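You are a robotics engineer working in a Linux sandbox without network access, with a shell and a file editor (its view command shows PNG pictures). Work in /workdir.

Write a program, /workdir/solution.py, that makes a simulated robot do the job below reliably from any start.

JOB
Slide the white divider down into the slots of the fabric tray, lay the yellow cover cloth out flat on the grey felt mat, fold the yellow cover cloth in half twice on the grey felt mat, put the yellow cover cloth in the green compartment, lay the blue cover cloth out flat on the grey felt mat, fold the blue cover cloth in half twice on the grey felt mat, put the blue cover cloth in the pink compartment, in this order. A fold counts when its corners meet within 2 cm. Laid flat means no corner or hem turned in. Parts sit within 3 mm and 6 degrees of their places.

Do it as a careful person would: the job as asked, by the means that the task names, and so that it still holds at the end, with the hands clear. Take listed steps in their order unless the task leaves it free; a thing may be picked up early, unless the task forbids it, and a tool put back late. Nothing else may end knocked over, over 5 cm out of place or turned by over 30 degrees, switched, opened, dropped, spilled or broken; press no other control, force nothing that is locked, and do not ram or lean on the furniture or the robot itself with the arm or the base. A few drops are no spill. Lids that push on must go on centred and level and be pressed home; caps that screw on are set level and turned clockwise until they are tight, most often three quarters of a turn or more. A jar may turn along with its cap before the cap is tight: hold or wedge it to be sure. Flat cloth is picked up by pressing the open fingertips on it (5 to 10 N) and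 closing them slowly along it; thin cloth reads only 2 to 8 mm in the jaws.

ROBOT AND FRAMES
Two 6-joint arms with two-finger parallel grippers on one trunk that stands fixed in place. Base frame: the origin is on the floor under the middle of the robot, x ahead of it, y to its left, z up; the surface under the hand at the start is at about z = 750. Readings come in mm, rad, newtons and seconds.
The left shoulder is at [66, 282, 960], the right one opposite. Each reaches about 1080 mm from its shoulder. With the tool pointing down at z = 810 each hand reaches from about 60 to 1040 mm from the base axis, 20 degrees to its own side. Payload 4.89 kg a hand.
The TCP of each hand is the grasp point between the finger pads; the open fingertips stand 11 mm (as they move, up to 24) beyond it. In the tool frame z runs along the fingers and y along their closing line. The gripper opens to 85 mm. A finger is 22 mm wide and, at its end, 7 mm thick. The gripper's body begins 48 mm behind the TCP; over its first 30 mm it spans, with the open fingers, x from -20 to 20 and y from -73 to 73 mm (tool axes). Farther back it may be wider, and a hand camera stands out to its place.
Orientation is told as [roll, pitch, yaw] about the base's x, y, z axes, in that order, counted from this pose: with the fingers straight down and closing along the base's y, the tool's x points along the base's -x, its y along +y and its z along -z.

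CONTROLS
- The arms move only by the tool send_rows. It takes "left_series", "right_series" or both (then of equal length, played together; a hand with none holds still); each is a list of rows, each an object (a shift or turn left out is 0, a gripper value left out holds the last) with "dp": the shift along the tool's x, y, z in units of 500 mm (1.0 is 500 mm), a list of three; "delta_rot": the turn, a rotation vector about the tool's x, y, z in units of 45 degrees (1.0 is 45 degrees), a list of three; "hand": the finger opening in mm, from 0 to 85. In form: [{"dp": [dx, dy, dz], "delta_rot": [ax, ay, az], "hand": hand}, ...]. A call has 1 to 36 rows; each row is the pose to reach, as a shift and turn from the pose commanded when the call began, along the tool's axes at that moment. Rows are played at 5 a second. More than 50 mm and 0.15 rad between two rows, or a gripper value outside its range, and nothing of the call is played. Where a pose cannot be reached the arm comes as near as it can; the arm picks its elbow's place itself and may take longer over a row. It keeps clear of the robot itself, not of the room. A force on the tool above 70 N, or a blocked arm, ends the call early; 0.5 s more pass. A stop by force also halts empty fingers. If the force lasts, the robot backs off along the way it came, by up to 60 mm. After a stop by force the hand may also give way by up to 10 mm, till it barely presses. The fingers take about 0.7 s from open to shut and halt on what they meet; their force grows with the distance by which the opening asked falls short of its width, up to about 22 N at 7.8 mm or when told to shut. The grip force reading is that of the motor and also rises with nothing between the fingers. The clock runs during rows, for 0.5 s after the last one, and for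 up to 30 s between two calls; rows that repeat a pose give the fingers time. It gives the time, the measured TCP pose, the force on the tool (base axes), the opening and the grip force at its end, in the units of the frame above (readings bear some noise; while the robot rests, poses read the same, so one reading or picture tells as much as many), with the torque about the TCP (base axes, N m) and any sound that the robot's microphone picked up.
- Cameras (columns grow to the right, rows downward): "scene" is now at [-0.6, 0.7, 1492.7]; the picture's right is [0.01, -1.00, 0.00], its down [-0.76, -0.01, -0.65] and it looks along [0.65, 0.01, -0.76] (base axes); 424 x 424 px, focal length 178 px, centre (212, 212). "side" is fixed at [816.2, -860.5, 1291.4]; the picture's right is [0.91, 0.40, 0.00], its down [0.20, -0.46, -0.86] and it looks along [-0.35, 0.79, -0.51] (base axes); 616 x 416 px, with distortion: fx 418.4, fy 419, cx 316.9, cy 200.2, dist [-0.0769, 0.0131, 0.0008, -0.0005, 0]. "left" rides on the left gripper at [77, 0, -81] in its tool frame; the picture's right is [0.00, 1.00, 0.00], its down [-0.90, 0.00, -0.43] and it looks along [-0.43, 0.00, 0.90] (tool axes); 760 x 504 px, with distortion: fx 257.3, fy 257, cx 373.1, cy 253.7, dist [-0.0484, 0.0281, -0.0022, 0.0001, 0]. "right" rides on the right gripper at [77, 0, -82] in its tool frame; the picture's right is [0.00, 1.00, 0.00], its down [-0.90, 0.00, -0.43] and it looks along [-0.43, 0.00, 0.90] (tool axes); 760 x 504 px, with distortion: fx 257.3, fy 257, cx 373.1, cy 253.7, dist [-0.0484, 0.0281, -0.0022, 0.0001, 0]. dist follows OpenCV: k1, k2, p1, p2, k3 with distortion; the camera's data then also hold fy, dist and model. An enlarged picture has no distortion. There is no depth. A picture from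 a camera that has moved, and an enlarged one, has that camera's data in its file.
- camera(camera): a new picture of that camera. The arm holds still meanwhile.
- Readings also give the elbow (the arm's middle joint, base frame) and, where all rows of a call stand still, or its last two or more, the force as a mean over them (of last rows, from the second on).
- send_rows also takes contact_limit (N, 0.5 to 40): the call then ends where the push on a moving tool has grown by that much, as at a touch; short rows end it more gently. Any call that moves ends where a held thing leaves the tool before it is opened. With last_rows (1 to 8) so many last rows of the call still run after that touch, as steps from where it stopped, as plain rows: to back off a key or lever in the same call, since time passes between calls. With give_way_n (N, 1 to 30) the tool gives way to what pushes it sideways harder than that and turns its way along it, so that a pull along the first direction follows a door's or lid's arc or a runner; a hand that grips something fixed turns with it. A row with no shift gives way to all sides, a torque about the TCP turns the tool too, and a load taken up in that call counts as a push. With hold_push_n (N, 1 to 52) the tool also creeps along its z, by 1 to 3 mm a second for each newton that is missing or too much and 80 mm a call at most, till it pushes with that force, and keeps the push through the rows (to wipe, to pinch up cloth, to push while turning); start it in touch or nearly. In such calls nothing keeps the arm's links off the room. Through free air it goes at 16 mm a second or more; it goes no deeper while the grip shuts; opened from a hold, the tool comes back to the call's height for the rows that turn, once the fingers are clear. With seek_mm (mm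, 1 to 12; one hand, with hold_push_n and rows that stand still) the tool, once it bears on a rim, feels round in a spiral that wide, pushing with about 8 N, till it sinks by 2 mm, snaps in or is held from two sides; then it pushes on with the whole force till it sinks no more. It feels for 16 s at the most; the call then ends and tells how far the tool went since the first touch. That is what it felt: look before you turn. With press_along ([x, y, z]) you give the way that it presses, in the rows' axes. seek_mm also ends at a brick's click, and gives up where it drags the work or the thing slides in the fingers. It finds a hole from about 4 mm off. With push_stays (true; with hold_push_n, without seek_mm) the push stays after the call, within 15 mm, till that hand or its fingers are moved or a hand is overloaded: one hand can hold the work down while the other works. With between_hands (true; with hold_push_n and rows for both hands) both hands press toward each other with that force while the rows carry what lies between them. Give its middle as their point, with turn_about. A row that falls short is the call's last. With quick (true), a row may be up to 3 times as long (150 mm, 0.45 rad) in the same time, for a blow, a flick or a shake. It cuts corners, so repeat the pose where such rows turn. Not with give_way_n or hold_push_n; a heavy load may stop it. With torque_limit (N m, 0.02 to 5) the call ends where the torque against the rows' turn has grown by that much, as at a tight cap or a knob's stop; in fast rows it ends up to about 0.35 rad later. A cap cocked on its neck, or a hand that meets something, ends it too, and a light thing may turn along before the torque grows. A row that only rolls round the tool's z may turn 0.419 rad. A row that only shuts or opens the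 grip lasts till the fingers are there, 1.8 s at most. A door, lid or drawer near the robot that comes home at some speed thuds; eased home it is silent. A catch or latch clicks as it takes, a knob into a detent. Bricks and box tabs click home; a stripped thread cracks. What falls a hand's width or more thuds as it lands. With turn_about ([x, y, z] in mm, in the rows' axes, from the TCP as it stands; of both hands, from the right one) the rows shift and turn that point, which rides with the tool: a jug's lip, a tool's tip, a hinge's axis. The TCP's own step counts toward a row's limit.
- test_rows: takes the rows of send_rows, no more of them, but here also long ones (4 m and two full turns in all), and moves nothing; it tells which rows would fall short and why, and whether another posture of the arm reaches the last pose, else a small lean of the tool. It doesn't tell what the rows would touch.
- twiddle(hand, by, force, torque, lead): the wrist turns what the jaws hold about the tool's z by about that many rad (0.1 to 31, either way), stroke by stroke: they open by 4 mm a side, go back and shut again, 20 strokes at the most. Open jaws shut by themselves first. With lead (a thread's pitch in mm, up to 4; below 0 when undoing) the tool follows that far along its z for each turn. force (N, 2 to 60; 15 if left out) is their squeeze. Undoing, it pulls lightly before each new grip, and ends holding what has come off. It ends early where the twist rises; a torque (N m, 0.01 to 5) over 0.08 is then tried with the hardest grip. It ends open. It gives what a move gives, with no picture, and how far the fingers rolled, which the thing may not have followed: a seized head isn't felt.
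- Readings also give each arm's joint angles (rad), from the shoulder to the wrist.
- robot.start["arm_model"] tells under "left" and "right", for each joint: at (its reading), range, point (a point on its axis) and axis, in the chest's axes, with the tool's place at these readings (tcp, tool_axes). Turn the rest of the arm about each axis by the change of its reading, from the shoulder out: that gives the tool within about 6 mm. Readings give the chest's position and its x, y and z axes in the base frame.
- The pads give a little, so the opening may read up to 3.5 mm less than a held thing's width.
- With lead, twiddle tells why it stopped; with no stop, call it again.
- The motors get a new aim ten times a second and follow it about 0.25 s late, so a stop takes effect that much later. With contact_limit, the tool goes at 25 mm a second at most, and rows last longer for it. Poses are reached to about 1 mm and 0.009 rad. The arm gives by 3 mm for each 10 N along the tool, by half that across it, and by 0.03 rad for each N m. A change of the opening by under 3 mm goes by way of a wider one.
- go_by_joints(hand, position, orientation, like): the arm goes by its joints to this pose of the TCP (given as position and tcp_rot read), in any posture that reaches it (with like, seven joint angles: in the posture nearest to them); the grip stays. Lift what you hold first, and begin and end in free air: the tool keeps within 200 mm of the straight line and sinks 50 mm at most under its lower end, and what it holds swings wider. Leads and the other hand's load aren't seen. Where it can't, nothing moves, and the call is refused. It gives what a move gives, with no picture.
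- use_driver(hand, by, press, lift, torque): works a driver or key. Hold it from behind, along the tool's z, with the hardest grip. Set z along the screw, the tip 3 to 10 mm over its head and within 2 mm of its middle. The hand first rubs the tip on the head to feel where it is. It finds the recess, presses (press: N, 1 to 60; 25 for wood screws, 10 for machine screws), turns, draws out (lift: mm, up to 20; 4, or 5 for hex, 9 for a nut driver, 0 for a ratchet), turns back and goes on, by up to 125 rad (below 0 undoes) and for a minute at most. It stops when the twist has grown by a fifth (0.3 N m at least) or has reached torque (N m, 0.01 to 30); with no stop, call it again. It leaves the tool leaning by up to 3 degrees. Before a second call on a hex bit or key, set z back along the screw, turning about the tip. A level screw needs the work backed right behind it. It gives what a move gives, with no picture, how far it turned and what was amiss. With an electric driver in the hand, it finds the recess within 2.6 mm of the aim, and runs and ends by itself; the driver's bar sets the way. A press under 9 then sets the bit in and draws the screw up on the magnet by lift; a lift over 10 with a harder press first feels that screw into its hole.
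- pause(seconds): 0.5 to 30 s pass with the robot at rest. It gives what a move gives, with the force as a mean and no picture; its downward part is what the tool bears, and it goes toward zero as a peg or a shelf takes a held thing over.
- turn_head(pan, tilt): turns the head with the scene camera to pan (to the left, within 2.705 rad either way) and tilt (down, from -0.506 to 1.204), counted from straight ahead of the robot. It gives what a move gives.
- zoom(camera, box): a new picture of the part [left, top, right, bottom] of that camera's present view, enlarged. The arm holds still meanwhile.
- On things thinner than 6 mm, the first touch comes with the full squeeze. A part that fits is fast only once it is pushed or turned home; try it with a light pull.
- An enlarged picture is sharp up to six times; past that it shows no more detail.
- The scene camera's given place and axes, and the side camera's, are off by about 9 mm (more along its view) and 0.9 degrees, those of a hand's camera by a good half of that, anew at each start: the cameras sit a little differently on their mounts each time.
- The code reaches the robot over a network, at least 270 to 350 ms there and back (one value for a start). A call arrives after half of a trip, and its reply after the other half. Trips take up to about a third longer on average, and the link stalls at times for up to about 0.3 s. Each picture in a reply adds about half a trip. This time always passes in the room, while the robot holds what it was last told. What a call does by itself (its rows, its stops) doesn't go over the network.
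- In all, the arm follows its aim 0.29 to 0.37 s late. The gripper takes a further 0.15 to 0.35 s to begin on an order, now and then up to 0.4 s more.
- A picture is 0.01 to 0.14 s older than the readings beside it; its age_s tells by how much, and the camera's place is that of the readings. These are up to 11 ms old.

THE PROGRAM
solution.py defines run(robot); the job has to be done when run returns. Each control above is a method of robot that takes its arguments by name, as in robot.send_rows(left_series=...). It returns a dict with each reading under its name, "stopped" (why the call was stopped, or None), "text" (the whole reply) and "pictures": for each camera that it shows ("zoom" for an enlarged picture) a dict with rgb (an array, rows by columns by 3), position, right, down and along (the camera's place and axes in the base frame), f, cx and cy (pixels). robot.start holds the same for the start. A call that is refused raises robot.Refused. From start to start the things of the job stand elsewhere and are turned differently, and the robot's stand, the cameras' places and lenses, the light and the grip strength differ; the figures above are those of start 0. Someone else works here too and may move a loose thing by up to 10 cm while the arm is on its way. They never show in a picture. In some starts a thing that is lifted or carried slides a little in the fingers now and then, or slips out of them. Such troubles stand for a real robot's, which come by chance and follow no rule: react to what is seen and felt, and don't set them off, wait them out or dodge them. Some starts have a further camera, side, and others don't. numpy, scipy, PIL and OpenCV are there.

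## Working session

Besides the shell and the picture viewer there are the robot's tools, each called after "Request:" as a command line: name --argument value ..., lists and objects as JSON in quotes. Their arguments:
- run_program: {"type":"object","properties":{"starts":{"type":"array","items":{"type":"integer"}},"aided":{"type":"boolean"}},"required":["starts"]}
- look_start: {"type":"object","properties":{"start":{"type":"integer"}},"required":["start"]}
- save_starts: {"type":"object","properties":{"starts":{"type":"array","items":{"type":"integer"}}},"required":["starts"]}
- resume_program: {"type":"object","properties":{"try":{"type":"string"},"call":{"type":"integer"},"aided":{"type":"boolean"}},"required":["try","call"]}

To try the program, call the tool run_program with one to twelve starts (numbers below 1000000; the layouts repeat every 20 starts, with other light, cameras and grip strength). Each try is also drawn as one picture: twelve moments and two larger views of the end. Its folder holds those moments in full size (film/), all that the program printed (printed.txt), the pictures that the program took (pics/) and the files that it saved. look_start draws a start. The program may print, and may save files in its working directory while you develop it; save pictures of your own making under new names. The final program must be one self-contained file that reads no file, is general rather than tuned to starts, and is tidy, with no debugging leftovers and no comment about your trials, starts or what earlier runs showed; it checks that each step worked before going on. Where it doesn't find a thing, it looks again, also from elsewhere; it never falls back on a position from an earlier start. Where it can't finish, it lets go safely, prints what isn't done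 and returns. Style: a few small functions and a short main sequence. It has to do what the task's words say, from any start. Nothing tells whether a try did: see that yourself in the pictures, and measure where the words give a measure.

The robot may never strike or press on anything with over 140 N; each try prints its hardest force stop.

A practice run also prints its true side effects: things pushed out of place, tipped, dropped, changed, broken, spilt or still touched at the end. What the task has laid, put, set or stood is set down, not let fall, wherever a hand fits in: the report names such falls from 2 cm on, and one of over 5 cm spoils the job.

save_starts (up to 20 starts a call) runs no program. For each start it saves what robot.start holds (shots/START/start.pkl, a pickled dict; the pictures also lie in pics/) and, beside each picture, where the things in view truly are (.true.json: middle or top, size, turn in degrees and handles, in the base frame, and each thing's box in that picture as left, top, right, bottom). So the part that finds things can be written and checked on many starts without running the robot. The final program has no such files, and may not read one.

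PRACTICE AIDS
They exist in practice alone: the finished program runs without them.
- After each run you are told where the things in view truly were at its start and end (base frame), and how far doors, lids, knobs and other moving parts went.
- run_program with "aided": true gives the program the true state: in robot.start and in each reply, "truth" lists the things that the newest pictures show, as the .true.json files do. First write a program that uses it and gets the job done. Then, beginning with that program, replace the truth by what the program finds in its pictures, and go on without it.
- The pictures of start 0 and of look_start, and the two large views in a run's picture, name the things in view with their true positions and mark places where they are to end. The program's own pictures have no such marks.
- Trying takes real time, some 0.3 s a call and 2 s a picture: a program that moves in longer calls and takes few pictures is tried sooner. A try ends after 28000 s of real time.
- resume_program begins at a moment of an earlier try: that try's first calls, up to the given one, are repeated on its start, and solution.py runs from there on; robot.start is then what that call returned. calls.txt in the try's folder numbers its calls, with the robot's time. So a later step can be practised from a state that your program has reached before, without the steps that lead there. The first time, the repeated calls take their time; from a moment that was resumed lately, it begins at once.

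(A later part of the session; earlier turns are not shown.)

View /workdir/dev/m.png

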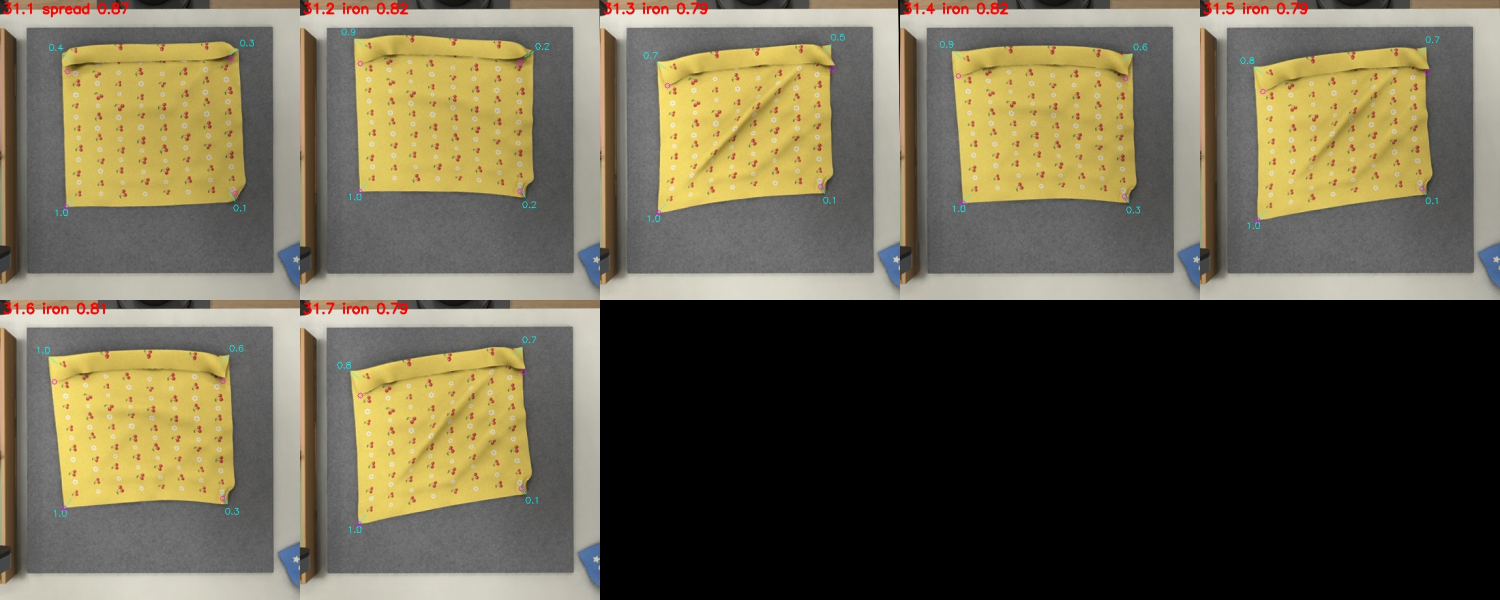

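```bash
cd /workdir; wc -l src/*.py; cat src/10_base.py src/20_vision.py
```

```text
  272 src/10_base.py
  250 src/20_vision.py
  130 src/30_divider.py
  360 src/40_cloth.py
  182 src/50_fold.py
   31 src/60_main.py
 1225 total
"""Fit the divider, then flatten, fold and stow the two cover cloths (mm, degrees, newtons)."""
import itertools
import re
from collections import namedtuple
from contextlib import suppress

import cv2
import numpy as np
from scipy.ndimage import binary_fill_holes, binary_opening, gaussian_filter1d, minimum_filter1d
from scipy.optimize import least_squares
from scipy.spatial.transform import Rotation

HANDS = ("left", "right")
OUTWARD = {"left": 1.0, "right": -1.0}
FINGERS_DOWN = np.diag([-1.0, 1.0, -1.0])
CAMERA_IN_TOOL = np.array([77.0, 0.0, -82.0])
CAMERA_PITCH = 25.5
YAW_LIMIT = 140.0
UP = np.array([0.0, 0.0, 1.0])


class Failed(Exception):
    """A step of the job could not be completed."""


class Mishap(Exception):
    """A move was blocked or a grip did not hold; what was being done has to be begun again."""


# ---------------------------------------------------------------- geometry

def xyz(xy, z):
    return np.array([xy[0], xy[1], z], float)


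def unit(v):
    return np.asarray(v, float) / np.linalg.norm(v)


def distance(a, b):
    return np.linalg.norm(np.subtract(a, b), axis=-1)


def heading(degrees):
    return np.array([np.cos(np.radians(degrees)), np.sin(np.radians(degrees))])


def bearing(v):
    return np.degrees(np.arctan2(v[1], v[0]))


def across(v):
    return np.array([-v[1], v[0]])


def wrap(angle, period=360.0, around=0.0):
    return (angle - around + period / 2) % period - period / 2 + around


def aim(yaw=0.0, pitch=0.0):
    """Tool angles; the fingers close along the bearing yaw + 90, the camera stands toward yaw + 180."""
    return np.array([0.0, pitch, yaw])


def tool_axes(angles):
    return Rotation.from_euler("xyz", angles, degrees=True).as_matrix() @ FINGERS_DOWN


class Pose(namedtuple("Pose", "pos angles grip", defaults=(None, None, None))):
    """A place of the TCP, tool angles and finger opening; what is None stays as it is."""

    def shifted(self, by):
        return self._replace(pos=self.pos + by)


def tip_reach(opening):
    """How far the fingertips stand beyond the TCP."""
    return float(np.interp(opening, [0, 10, 25, 40, 60, 85], [24.2, 24.4, 23.8, 22.4, 18.7, 10.7]))


def tips_at(xy, z, angles, opening=0.0):
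    """The pose that brings the middle of the fingertips to a point."""
    return Pose(xyz(xy, z) - tip_reach(opening) * tool_axes(angles)[:, 2], angles, opening)


def fingertips(pose):
    return pose.pos + tip_reach(pose.grip) * tool_axes(pose.angles)[:, 2]


def raised(poses, by):
    return {hand: pose.shifted(by * UP) for hand, pose in poses.items()}


def parked(hand):
    return Pose(np.array([580.0, OUTWARD[hand] * 340, 1020.0]), aim())


def hand_for(xy):
    return "left" if xy[1] > 0 else "right"


def other(hand):
    return HANDS[hand == "left"]


def eased(rows):
    """Shares of a move after each row, starting and ending slowly; no step exceeds 1 / rows."""
    ramp = int(min(3, rows / 2))
    count = max(1, int(np.ceil(rows)) + ramp)
    steps = np.minimum(np.minimum(np.arange(1, count + 1), np.arange(count, 0, -1)), ramp + 1)
    return np.cumsum(steps) / steps.sum()


# ---------------------------------------------------------------- arms

class Arms:
    """Moves the hands to poses in the base frame and keeps the newest readings."""

    def __init__(self, robot):
        self.robot = robot
        self.readings = robot.start
        self.commanded = {hand: self.pose(hand) for hand in HANDS}

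    def pose(self, hand):
        return Pose(np.array(self.readings[hand + "_position"], float), np.degrees(self.readings[hand + "_tcp_rot"]))

    def opening(self, hand):
        return self.readings[hand + "_grip_width"]

    def holds(self, hand):
        return 0.5 < self.opening(hand) < 16

    def row(self, hand, pose):
        now = self.commanded[hand]
        axes = tool_axes(now.angles)
        turn = Rotation.from_matrix(axes.T @ tool_axes(pose.angles)).as_rotvec()
        row = {"dp": (axes.T @ (pose.pos - now.pos) / 500).tolist(), "delta_rot": (turn / (np.pi / 4)).tolist()}
        return row if pose.grip is None else {**row, "hand": float(pose.grip)}

    def send(self, paths, options):
        """One call of rows; gives the reason if it ended early or far from its goal."""
        series = {hand + "_series": [self.row(hand, pose) for pose in path] for hand, path in paths.items()}
        try:
            self.readings = self.robot.send_rows(**series, **options)
        except self.robot.Refused as refusal:
            raise Mishap(str(refusal)) from refusal
        stop = self.readings["stopped"]
        for hand, path in paths.items():
            reached = self.pose(hand)
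            gap = distance(reached.pos, path[-1].pos)
            if gap > 15 and "out of reach" in self.readings["text"]:
                stop = stop or "a pose was out of reach"
            self.commanded[hand] = reached if stop or gap > 4 or "hold_push_n" in options else path[-1]
        return stop

    def play(self, paths, **options):
        """Plays one pose a row for each hand; tells if what the fingers felt ended it early."""
        length = max(len(path) for path in paths.values())
        paths = {hand: path + path[-1:] * (length - len(path)) for hand, path in paths.items()}
        carrying = [hand for hand, path in paths.items() if self.holds(hand) and not any(pose.grip for pose in path)]
        for first in range(0, length, 36):
            stop = self.send({hand: path[first:first + 36] for hand, path in paths.items()}, options)
            if not all(map(self.holds, carrying)):
                raise Mishap("a grip was lost")
            if stop and "left the tool" in stop and "hold_push_n" not in options:
                row = re.search(r"row (\d+)", stop)
                return self.play_on(paths, min(first + (int(row.group(1)) if row else 36), length - 1), options)
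            if stop and ("left the tool" in stop or "contact_limit" in options):
                return True
            if stop:
                raise Mishap(stop)
        return False

    def play_on(self, paths, row, options):
        """Leads from where the hands are into the paths at that row, and plays the rest."""
        lead = self.plan({hand: path[row] for hand, path in paths.items()})
        return self.play({hand: lead[hand] + path[row + 1:] for hand, path in paths.items()}, **options)

    def can_reach(self, *stages):
        stages = ({hand: parked(hand) for hand in stages[0]},) + stages
        series = {hand + "_series": [self.row(hand, stage[hand]) for stage in stages] for hand in stages[0]}
        return "fall short" not in self.robot.test_rows(**series)["text"]

    def plan(self, *stages, speed=200.0):
        """Eased straight moves; a stage gives each moving hand its next pose."""
        now = {hand: self.commanded[hand] for stage in stages for hand in stage}
        paths = {hand: [] for hand in now}
        for stage in stages:
            goals = {hand: stage.get(hand, Pose()) for hand in now}
            shifts = {h: 0 * UP if g.pos is None else g.pos - now[h].pos for h, g in goals.items()}
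            turns = {h: 0 * UP if g.angles is None else g.angles - now[h].angles for h, g in goals.items()}
            rows = max(max(np.linalg.norm(shifts[h]) / (speed / 5), np.linalg.norm(turns[h]) / 8) for h in now)
            for hand, (pos, angles, _) in now.items():
                paths[hand] += [Pose(pos + t * shifts[hand], angles + t * turns[hand], goals[hand].grip)
                                for t in eased(rows)]
            now = {hand: path[-1] for hand, path in paths.items()}
        return paths

    def move(self, *stages, speed=200.0, rest=0, **options):
        paths = self.plan(*stages, speed=speed)
        return self.play({hand: path + path[-1:] * rest for hand, path in paths.items()}, **options)

    def follow(self, rows, **options):
        """Plays rows that each give the moving hands their poses, and dwells on the last."""
        return self.play({hand: [row[hand] for row in rows + rows[-1:]] for hand in rows[0]}, **options)

    def move_exactly(self, poses, within=0.8):
        """Moves there and takes out what the readings show to be left over."""
        for _ in range(4):
            self.move(poses, speed=150)
            reached = {hand: self.pose(hand) for hand in poses}
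            if all(distance(reached[hand].pos, pose.pos) < within
                   and distance(reached[hand].angles, pose.angles) < within for hand, pose in poses.items()):
                return
            self.commanded.update(reached)

    def let_go(self, hands, opening=30.0, rise=80.0):
        """Opens the fingers and draws them back and up."""
        self.move({hand: Pose(grip=opening) for hand in hands}, rest=3)
        clear = {hand: Pose(self.commanded[hand].pos - 30 * tool_axes(self.commanded[hand].angles)[:, 2])
                 for hand in hands}
        self.move(clear, raised(clear, rise - 30), speed=120)

    def park(self):
        self.move({hand: parked(hand) for hand in HANDS})


# ---------------------------------------------------------------- cameras

class View:
    """A picture with its camera; mount holds the camera's shift and turn from its reported place."""

    def __init__(self, picture, mount=np.zeros(6), gains=np.ones(3)):
        self.rgb, self.gains = np.asarray(picture["rgb"]), np.float32(gains)
        axes = np.array([picture["right"], picture["down"], picture["along"]], float)
        self.pos = np.asarray(picture["position"], float) + axes.T @ mount[:3]
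        self.axes = Rotation.from_rotvec(mount[3:]).as_matrix() @ axes
        self.focal = np.array([picture["f"], picture.get("fy", picture["f"])])
        self.centre = np.array([picture["cx"], picture["cy"]]) - 0.5
        self.dist = np.asarray(picture.get("dist", np.zeros(5)), float)

    def pixels(self, points):
        local = (np.asarray(points, float) - self.pos) @ self.axes.T
        depth = np.maximum(local[..., 2], 1e-3)
        x, y = np.clip(local[..., 0] / depth, -3, 3), np.clip(local[..., 1] / depth, -3, 3)
        k1, k2, p1, p2, k3 = self.dist
        r2 = x * x + y * y
        radial = 1 + r2 * (k1 + r2 * (k2 + r2 * k3))
        bent = np.stack([x * radial + 2 * p1 * x * y + p2 * (r2 + 2 * x * x),
                         y * radial + 2 * p2 * x * y + p1 * (r2 + 2 * y * y)], -1)
        return bent * self.focal + self.centre

    def on_plane(self, pixels, z):
        bent = (np.asarray(pixels, float).reshape(-1, 1, 2) - self.centre) / self.focal
        straight = cv2.undistortPoints(bent, np.eye(3), self.dist).reshape(-1, 2)
        rays = np.c_[straight, np.ones(len(straight))] @ self.axes
        return self.pos[:2] + rays[:, :2] * ((z - self.pos[2]) / rays[:, 2:])

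    def shows(self, places, z):
        at = self.pixels(np.c_[places, np.full(len(places), z)])
        return bool(np.all((at > 4) & (at < np.array(self.rgb.shape[1::-1]) - 5)))

    def colours(self, points):
        """The colours seen at a grid of points; black where they lie outside the picture."""
        at = self.pixels(points).astype(np.float32)
        return cv2.remap(self.rgb.astype(np.float32), at[..., 0], at[..., 1], cv2.INTER_LINEAR) * self.gains


def camera_over(xy, z, yaw=0.0, tilt=0.0, grip=None):
    """The tool pose whose camera, at height z over xy, looks down, tilted by that much."""
    angles = aim(yaw, CAMERA_PITCH + tilt)
    return Pose(xyz(xy, z) - tool_axes(angles) @ CAMERA_IN_TOOL, angles, grip)


Colour = namedtuple("Colour", "hue spread palest deepest")


class Plan:
    """A picture resampled onto the level plane z, in hue (degrees), saturation and brightness."""

    def __init__(self, view, box, step=1.0):
        self.box, self.step = box, step
        rows, columns = (np.arange(-side / 2, side / 2 + step / 2, step) for side in box.size)
        self.grid = box.point(np.stack(np.meshgrid(rows, columns, indexing="ij"), -1))
        self.rgb = view.colours(np.dstack([self.grid, np.full(self.grid.shape[:2], box.z)]))
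        self.hue, self.sat, self.val = cv2.split(cv2.cvtColor(self.rgb / 255, cv2.COLOR_RGB2HSV))

    def mask(self, colour):
        palest = colour.palest * np.interp(self.val, [0.85, 0.95], [1, 0.6])
        return ((np.abs(wrap(self.hue - colour.hue)) < colour.spread) & (self.val > 0.06)
                & (self.sat > palest) & (self.sat < colour.deepest))

    def outlines(self, mask, closing=0.0, opening=0.0):
        """The outlines of a mask's patches in the base frame, anticlockwise, the largest first."""
        mask = mask.astype(np.uint8)
        for operation, size in ((cv2.MORPH_CLOSE, closing), (cv2.MORPH_OPEN, opening)):
            cells = int(size / self.step) | 1
            mask = cv2.morphologyEx(mask, operation, cv2.getStructuringElement(cv2.MORPH_ELLIPSE, (cells, cells)))
        contours, _ = cv2.findContours(mask, cv2.RETR_EXTERNAL, cv2.CHAIN_APPROX_NONE)
        found = [self.grid[contour[:, 0, 1], contour[:, 0, 0]] for contour in contours if len(contour) > 20]
        return sorted((o if area(o) > 0 else o[::-1] for o in found), key=area, reverse=True)


class Box(namedtuple("Box", "centre size yaw z")):
    """A level rectangle; its first side lies along the bearing yaw."""

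    @classmethod
    def around(cls, points, z):
        centre, size, yaw = cv2.minAreaRect(np.asarray(points, np.float32))
        if size[0] < size[1]:
            size, yaw = size[::-1], yaw + 90
        return cls(np.array(centre), np.array(size), wrap(yaw, 180), z)

    @property
    def axes(self):
        return np.array([heading(self.yaw), heading(self.yaw + 90)])

    @property
    def corners(self):
        return self.point(np.array([[1, 1], [-1, 1], [-1, -1], [1, -1]]) * self.size / 2)

    def point(self, local):
        return self.centre + np.asarray(local, float) @ self.axes

    def local(self, points):
        return (np.asarray(points, float) - self.centre) @ self.axes.T

    def outside(self, points):
        """How far points lie outside the nearest side (negative inside)."""
        return np.max(np.abs(self.local(points)) - np.asarray(self.size) / 2, axis=-1)

    def sized(self, *size):
        return self._replace(size=np.array(size, float))

    def facing(self, yaw):
        """The same rectangle, with that side first which lies nearest to the bearing."""
        quarters = round((yaw - self.yaw) / 90)
        return self._replace(yaw=self.yaw + 90 * quarters, size=np.roll(self.size, quarters))


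def square(centre, side, z):
    return Box(np.asarray(centre, float), np.array([side, side], float), 0.0, z)


TABLE = Box(np.array([650.0, 0.0]), np.array([800.0, 1400.0]), 0.0, 750.0)
MAT_SIZE = np.array([380.0, 380.0])


def area(outline):
    x, y = np.transpose(outline)
    return (x @ np.roll(y, -1) - y @ np.roll(x, -1)) / 2


def best_box(plan, masks, size, closing=0.0, tolerance=0.15):
    """The rectangle round the patch that is most like one of that size, or None."""
    best, least = None, tolerance
    for mask in masks:
        for outline in plan.outlines(mask, closing, opening=6)[:6]:
            box = Box.around(outline, plan.box.z)
            misfit = max(np.abs(box.size / size - 1).max(), 0.5 * abs(area(outline) / np.prod(size) - 1))
            if misfit < least:
                best, least = outline, misfit
    return None if best is None else fit_box(best, plan.box.z)


def fit_box(outline, z):
    """The rectangle along which most of the outline runs."""
    def misfit(p):
        return Box(p[:2], p[2:4], p[4], z).outside(outline[::3])
    box = Box.around(outline, z)
    p = least_squares(misfit, np.r_[box.centre, box.size, box.yaw], loss="cauchy", f_scale=2.0).x
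    return Box(p[:2], p[2:4], p[4], z)


def steps_along(view, starts, outward, z, reach, shade):
    """Where shade(colours) rises most steeply on lines through starts; also by how much."""
    offsets = np.arange(-reach, reach + 0.1, 0.25)
    lines = starts[:, None] + offsets[:, None] * outward
    colours = view.colours(np.dstack([lines, np.full(lines.shape[:2], z)]))
    slope = gaussian_filter1d(shade(colours), 4.0, axis=1, order=1, mode="nearest")
    peak = np.maximum(slope - 0.6 * slope.max(1, keepdims=True), 0)
    peak *= np.abs(offsets - offsets[slope.argmax(1)][:, None]) < 3
    seen = (colours.sum(2).min(1) > 0) & (peak.sum(1) > 0)
    found = starts + (peak @ offsets / np.maximum(peak.sum(1), 1e-9))[:, None] * outward
    return found[seen], slope.max(1)[seen]


# ---------------------------------------------------------------- the mat and the cameras' mounts

def find_mat(view):
    plan = Plan(view, TABLE, step=4.0)
    smooth = cv2.GaussianBlur(plan.val, (0, 0), 1.0)
    masks = ((smooth < level) & (smooth > 0.4 * level) & (plan.sat < 0.3) for level in np.arange(0.2, 0.8, 0.04))
    mat = best_box(plan, masks, MAT_SIZE)
    return mat and mat.facing(0)


def first_change(rgb):
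    smooth = gaussian_filter1d(rgb, 4.0, axis=1)
    change = np.abs(smooth / (smooth[:, :16].mean(1, keepdims=True) + 1) - 1).max(2)
    return np.maximum.accumulate(np.clip(change, 0.12, 0.4), axis=1)


def brightening(rgb):
    return rgb.min(2) / (rgb.min(2)[:, :8].mean(1, keepdims=True) + 1)


def mat_edge_pixels(view, mat, reach, shade):
    pixels = []
    for side in range(4):
        outward = heading(mat.yaw + 90 * side)
        starts = mat.centre + outward * mat.size[side % 2] / 2 + np.outer(np.linspace(-170, 170, 35), across(outward))
        points, rise = steps_along(view, starts, outward, mat.z, reach, shade)
        pixels += list(view.pixels(np.c_[points, np.full(len(points), mat.z)])[rise > 0.012])
    return np.reshape(pixels, (-1, 2))


def fit_mount(pictures, mat):
    """The camera's mount and the mat's place that make the mat's edges agree in all pictures."""
    def unpack(p):
        return p[:6], Box(p[6:8], MAT_SIZE, p[8], p[9])

    def misfit(p, edges):
        mount, box = unpack(p)
        gaps = [box.outside(View(picture, mount).on_plane(pixels, box.z))
                for picture, pixels in zip(pictures, edges) if len(pixels)]
        priors = np.r_[mount[:3] / 30, mount[3:] / 0.06, (box.z - TABLE.z) / 30]
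        return np.concatenate(gaps + [np.repeat(priors, 12) / 3])

    p = np.r_[np.zeros(6), mat.centre, mat.yaw, mat.z]
    for reach, shade, scale in ((45, first_change, 8.0), (16, first_change, 3.0),
                                (10, brightening, 1.0), (4, brightening, 0.4)):
        mount, mat = unpack(p)
        edges = [mat_edge_pixels(View(picture, mount), mat, reach, shade) for picture in pictures]
        p = least_squares(misfit, p, args=(edges,), loss="cauchy", f_scale=scale, x_scale="jac").x
    return unpack(p)


def grey_gains(view, mat):
    """The factors on red, green and blue that make the felt look grey."""
    grey = np.median(Plan(view, mat.sized(300, 300), step=4.0).rgb.reshape(-1, 3), axis=0)
    return grey.mean() / grey


class Eyes:
    """The cameras, with their mounts and colour casts measured on the grey mat."""

    def __init__(self, arms):
        self.arms, self.robot = arms, arms.robot
        self.mounts = {camera: np.zeros(6) for camera in (*HANDS, "scene")}
        self.gains = {camera: np.ones(3) for camera in self.mounts}
        self.scene = View(self.robot.start["pictures"]["scene"])
        self.mat = find_mat(self.scene) or self.search(find_mat, "grey mat", TABLE.centre)
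        for hand in HANDS:
            self.calibrate(hand)
        self.gains["scene"] = grey_gains(self.scene, self.mat)

    def bring(self, hand, pose):
        """Takes a hand's camera to a pose, by way of the parking places if the straight way is barred."""
        for _ in range(2):
            try:
                self.arms.move({hand: pose, other(hand): parked(other(hand))}, rest=2)
                return
            except Mishap:
                self.arms.park()

    def picture_from(self, hand, pose):
        self.bring(hand, pose)
        return self.robot.camera(camera=hand)["pictures"][hand]

    def calibrate(self, hand):
        side, pictures = OUTWARD[hand], []
        for yaw, tilt, z in ((-80 * side, -20, 1040), (0, -25, 1020), (0, -10, 1100),
                             (80 * side, 15, 1040), (90 * side, -16, 1160)):
            xy = self.mat.centre + heading(yaw) * (np.tan(np.radians(tilt)) * (z - TABLE.z) + 30)
            pictures.append(self.picture_from(hand, camera_over(xy, z, yaw, tilt, grip=0)))
        self.mounts[hand], self.mat = fit_mount(pictures, self.mat)
        self.gains[hand] = grey_gains(View(pictures[-1], self.mounts[hand]), self.mat)

    def zoom(self, camera, box):
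        picture = self.robot.zoom(camera=camera, box=box)["pictures"]["zoom"]
        return View(picture, self.mounts[camera], self.gains[camera])

    def wide(self, camera):
        return View(self.robot.camera(camera=camera)["pictures"][camera], self.mounts[camera], self.gains[camera])

    def from_head(self, region):
        """An enlarged picture of a region of the table, taken by the head."""
        at = self.scene.pixels(np.c_[region.corners, np.full(4, region.z)])
        return self.zoom("scene", np.r_[at.min(0), at.max(0) + 1].astype(int).tolist())

    def look(self, xy, half=230.0):
        """An enlarged picture from straight above xy that shows that far to each side."""
        hand = hand_for(np.subtract(xy, [0, 40]))
        height = float(np.clip(1.95 * half, 220, 450))
        self.bring(hand, camera_over(xy, TABLE.z + height, 90 * OUTWARD[hand], -16, grip=85))
        return self.zoom(hand, [150, 15, 596, 305])

    def sightings(self, finder, near):
        """What the finder makes of wide pictures of the table, from the nearest place first and then from others."""
        for y in 2 * sorted((-470, -300, 0, 300, 470), key=lambda y: abs(y - near[1])):
            xy = TABLE.centre + [0, y]
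            hand = hand_for(xy)
            picture = self.picture_from(hand, camera_over(xy, 1150, 90 * OUTWARD[hand], -10, grip=85))
            found = finder(View(picture, self.mounts[hand], self.gains[hand]))
            if found is not None:
                yield found

    def search(self, finder, name, near):
        for found in self.sightings(finder, near):
            return found
        raise Failed(f"the {name} was not found")

    def measure(self, name, roughly, finely, half, near, known=None):
        """A thing's box as seen from straight above; it is searched for whenever it is not where expected."""
        for guess in itertools.chain([known] if known else [], self.sightings(roughly, near)):
            for wider in (0, 0, 30):
                found = finely(self.look(guess.centre, half + wider), guess.centre)
                if found and distance(found.centre, guess.centre) < 18:
                    return found
                guess = found or guess
        raise Failed(f"the {name} was not found")
```

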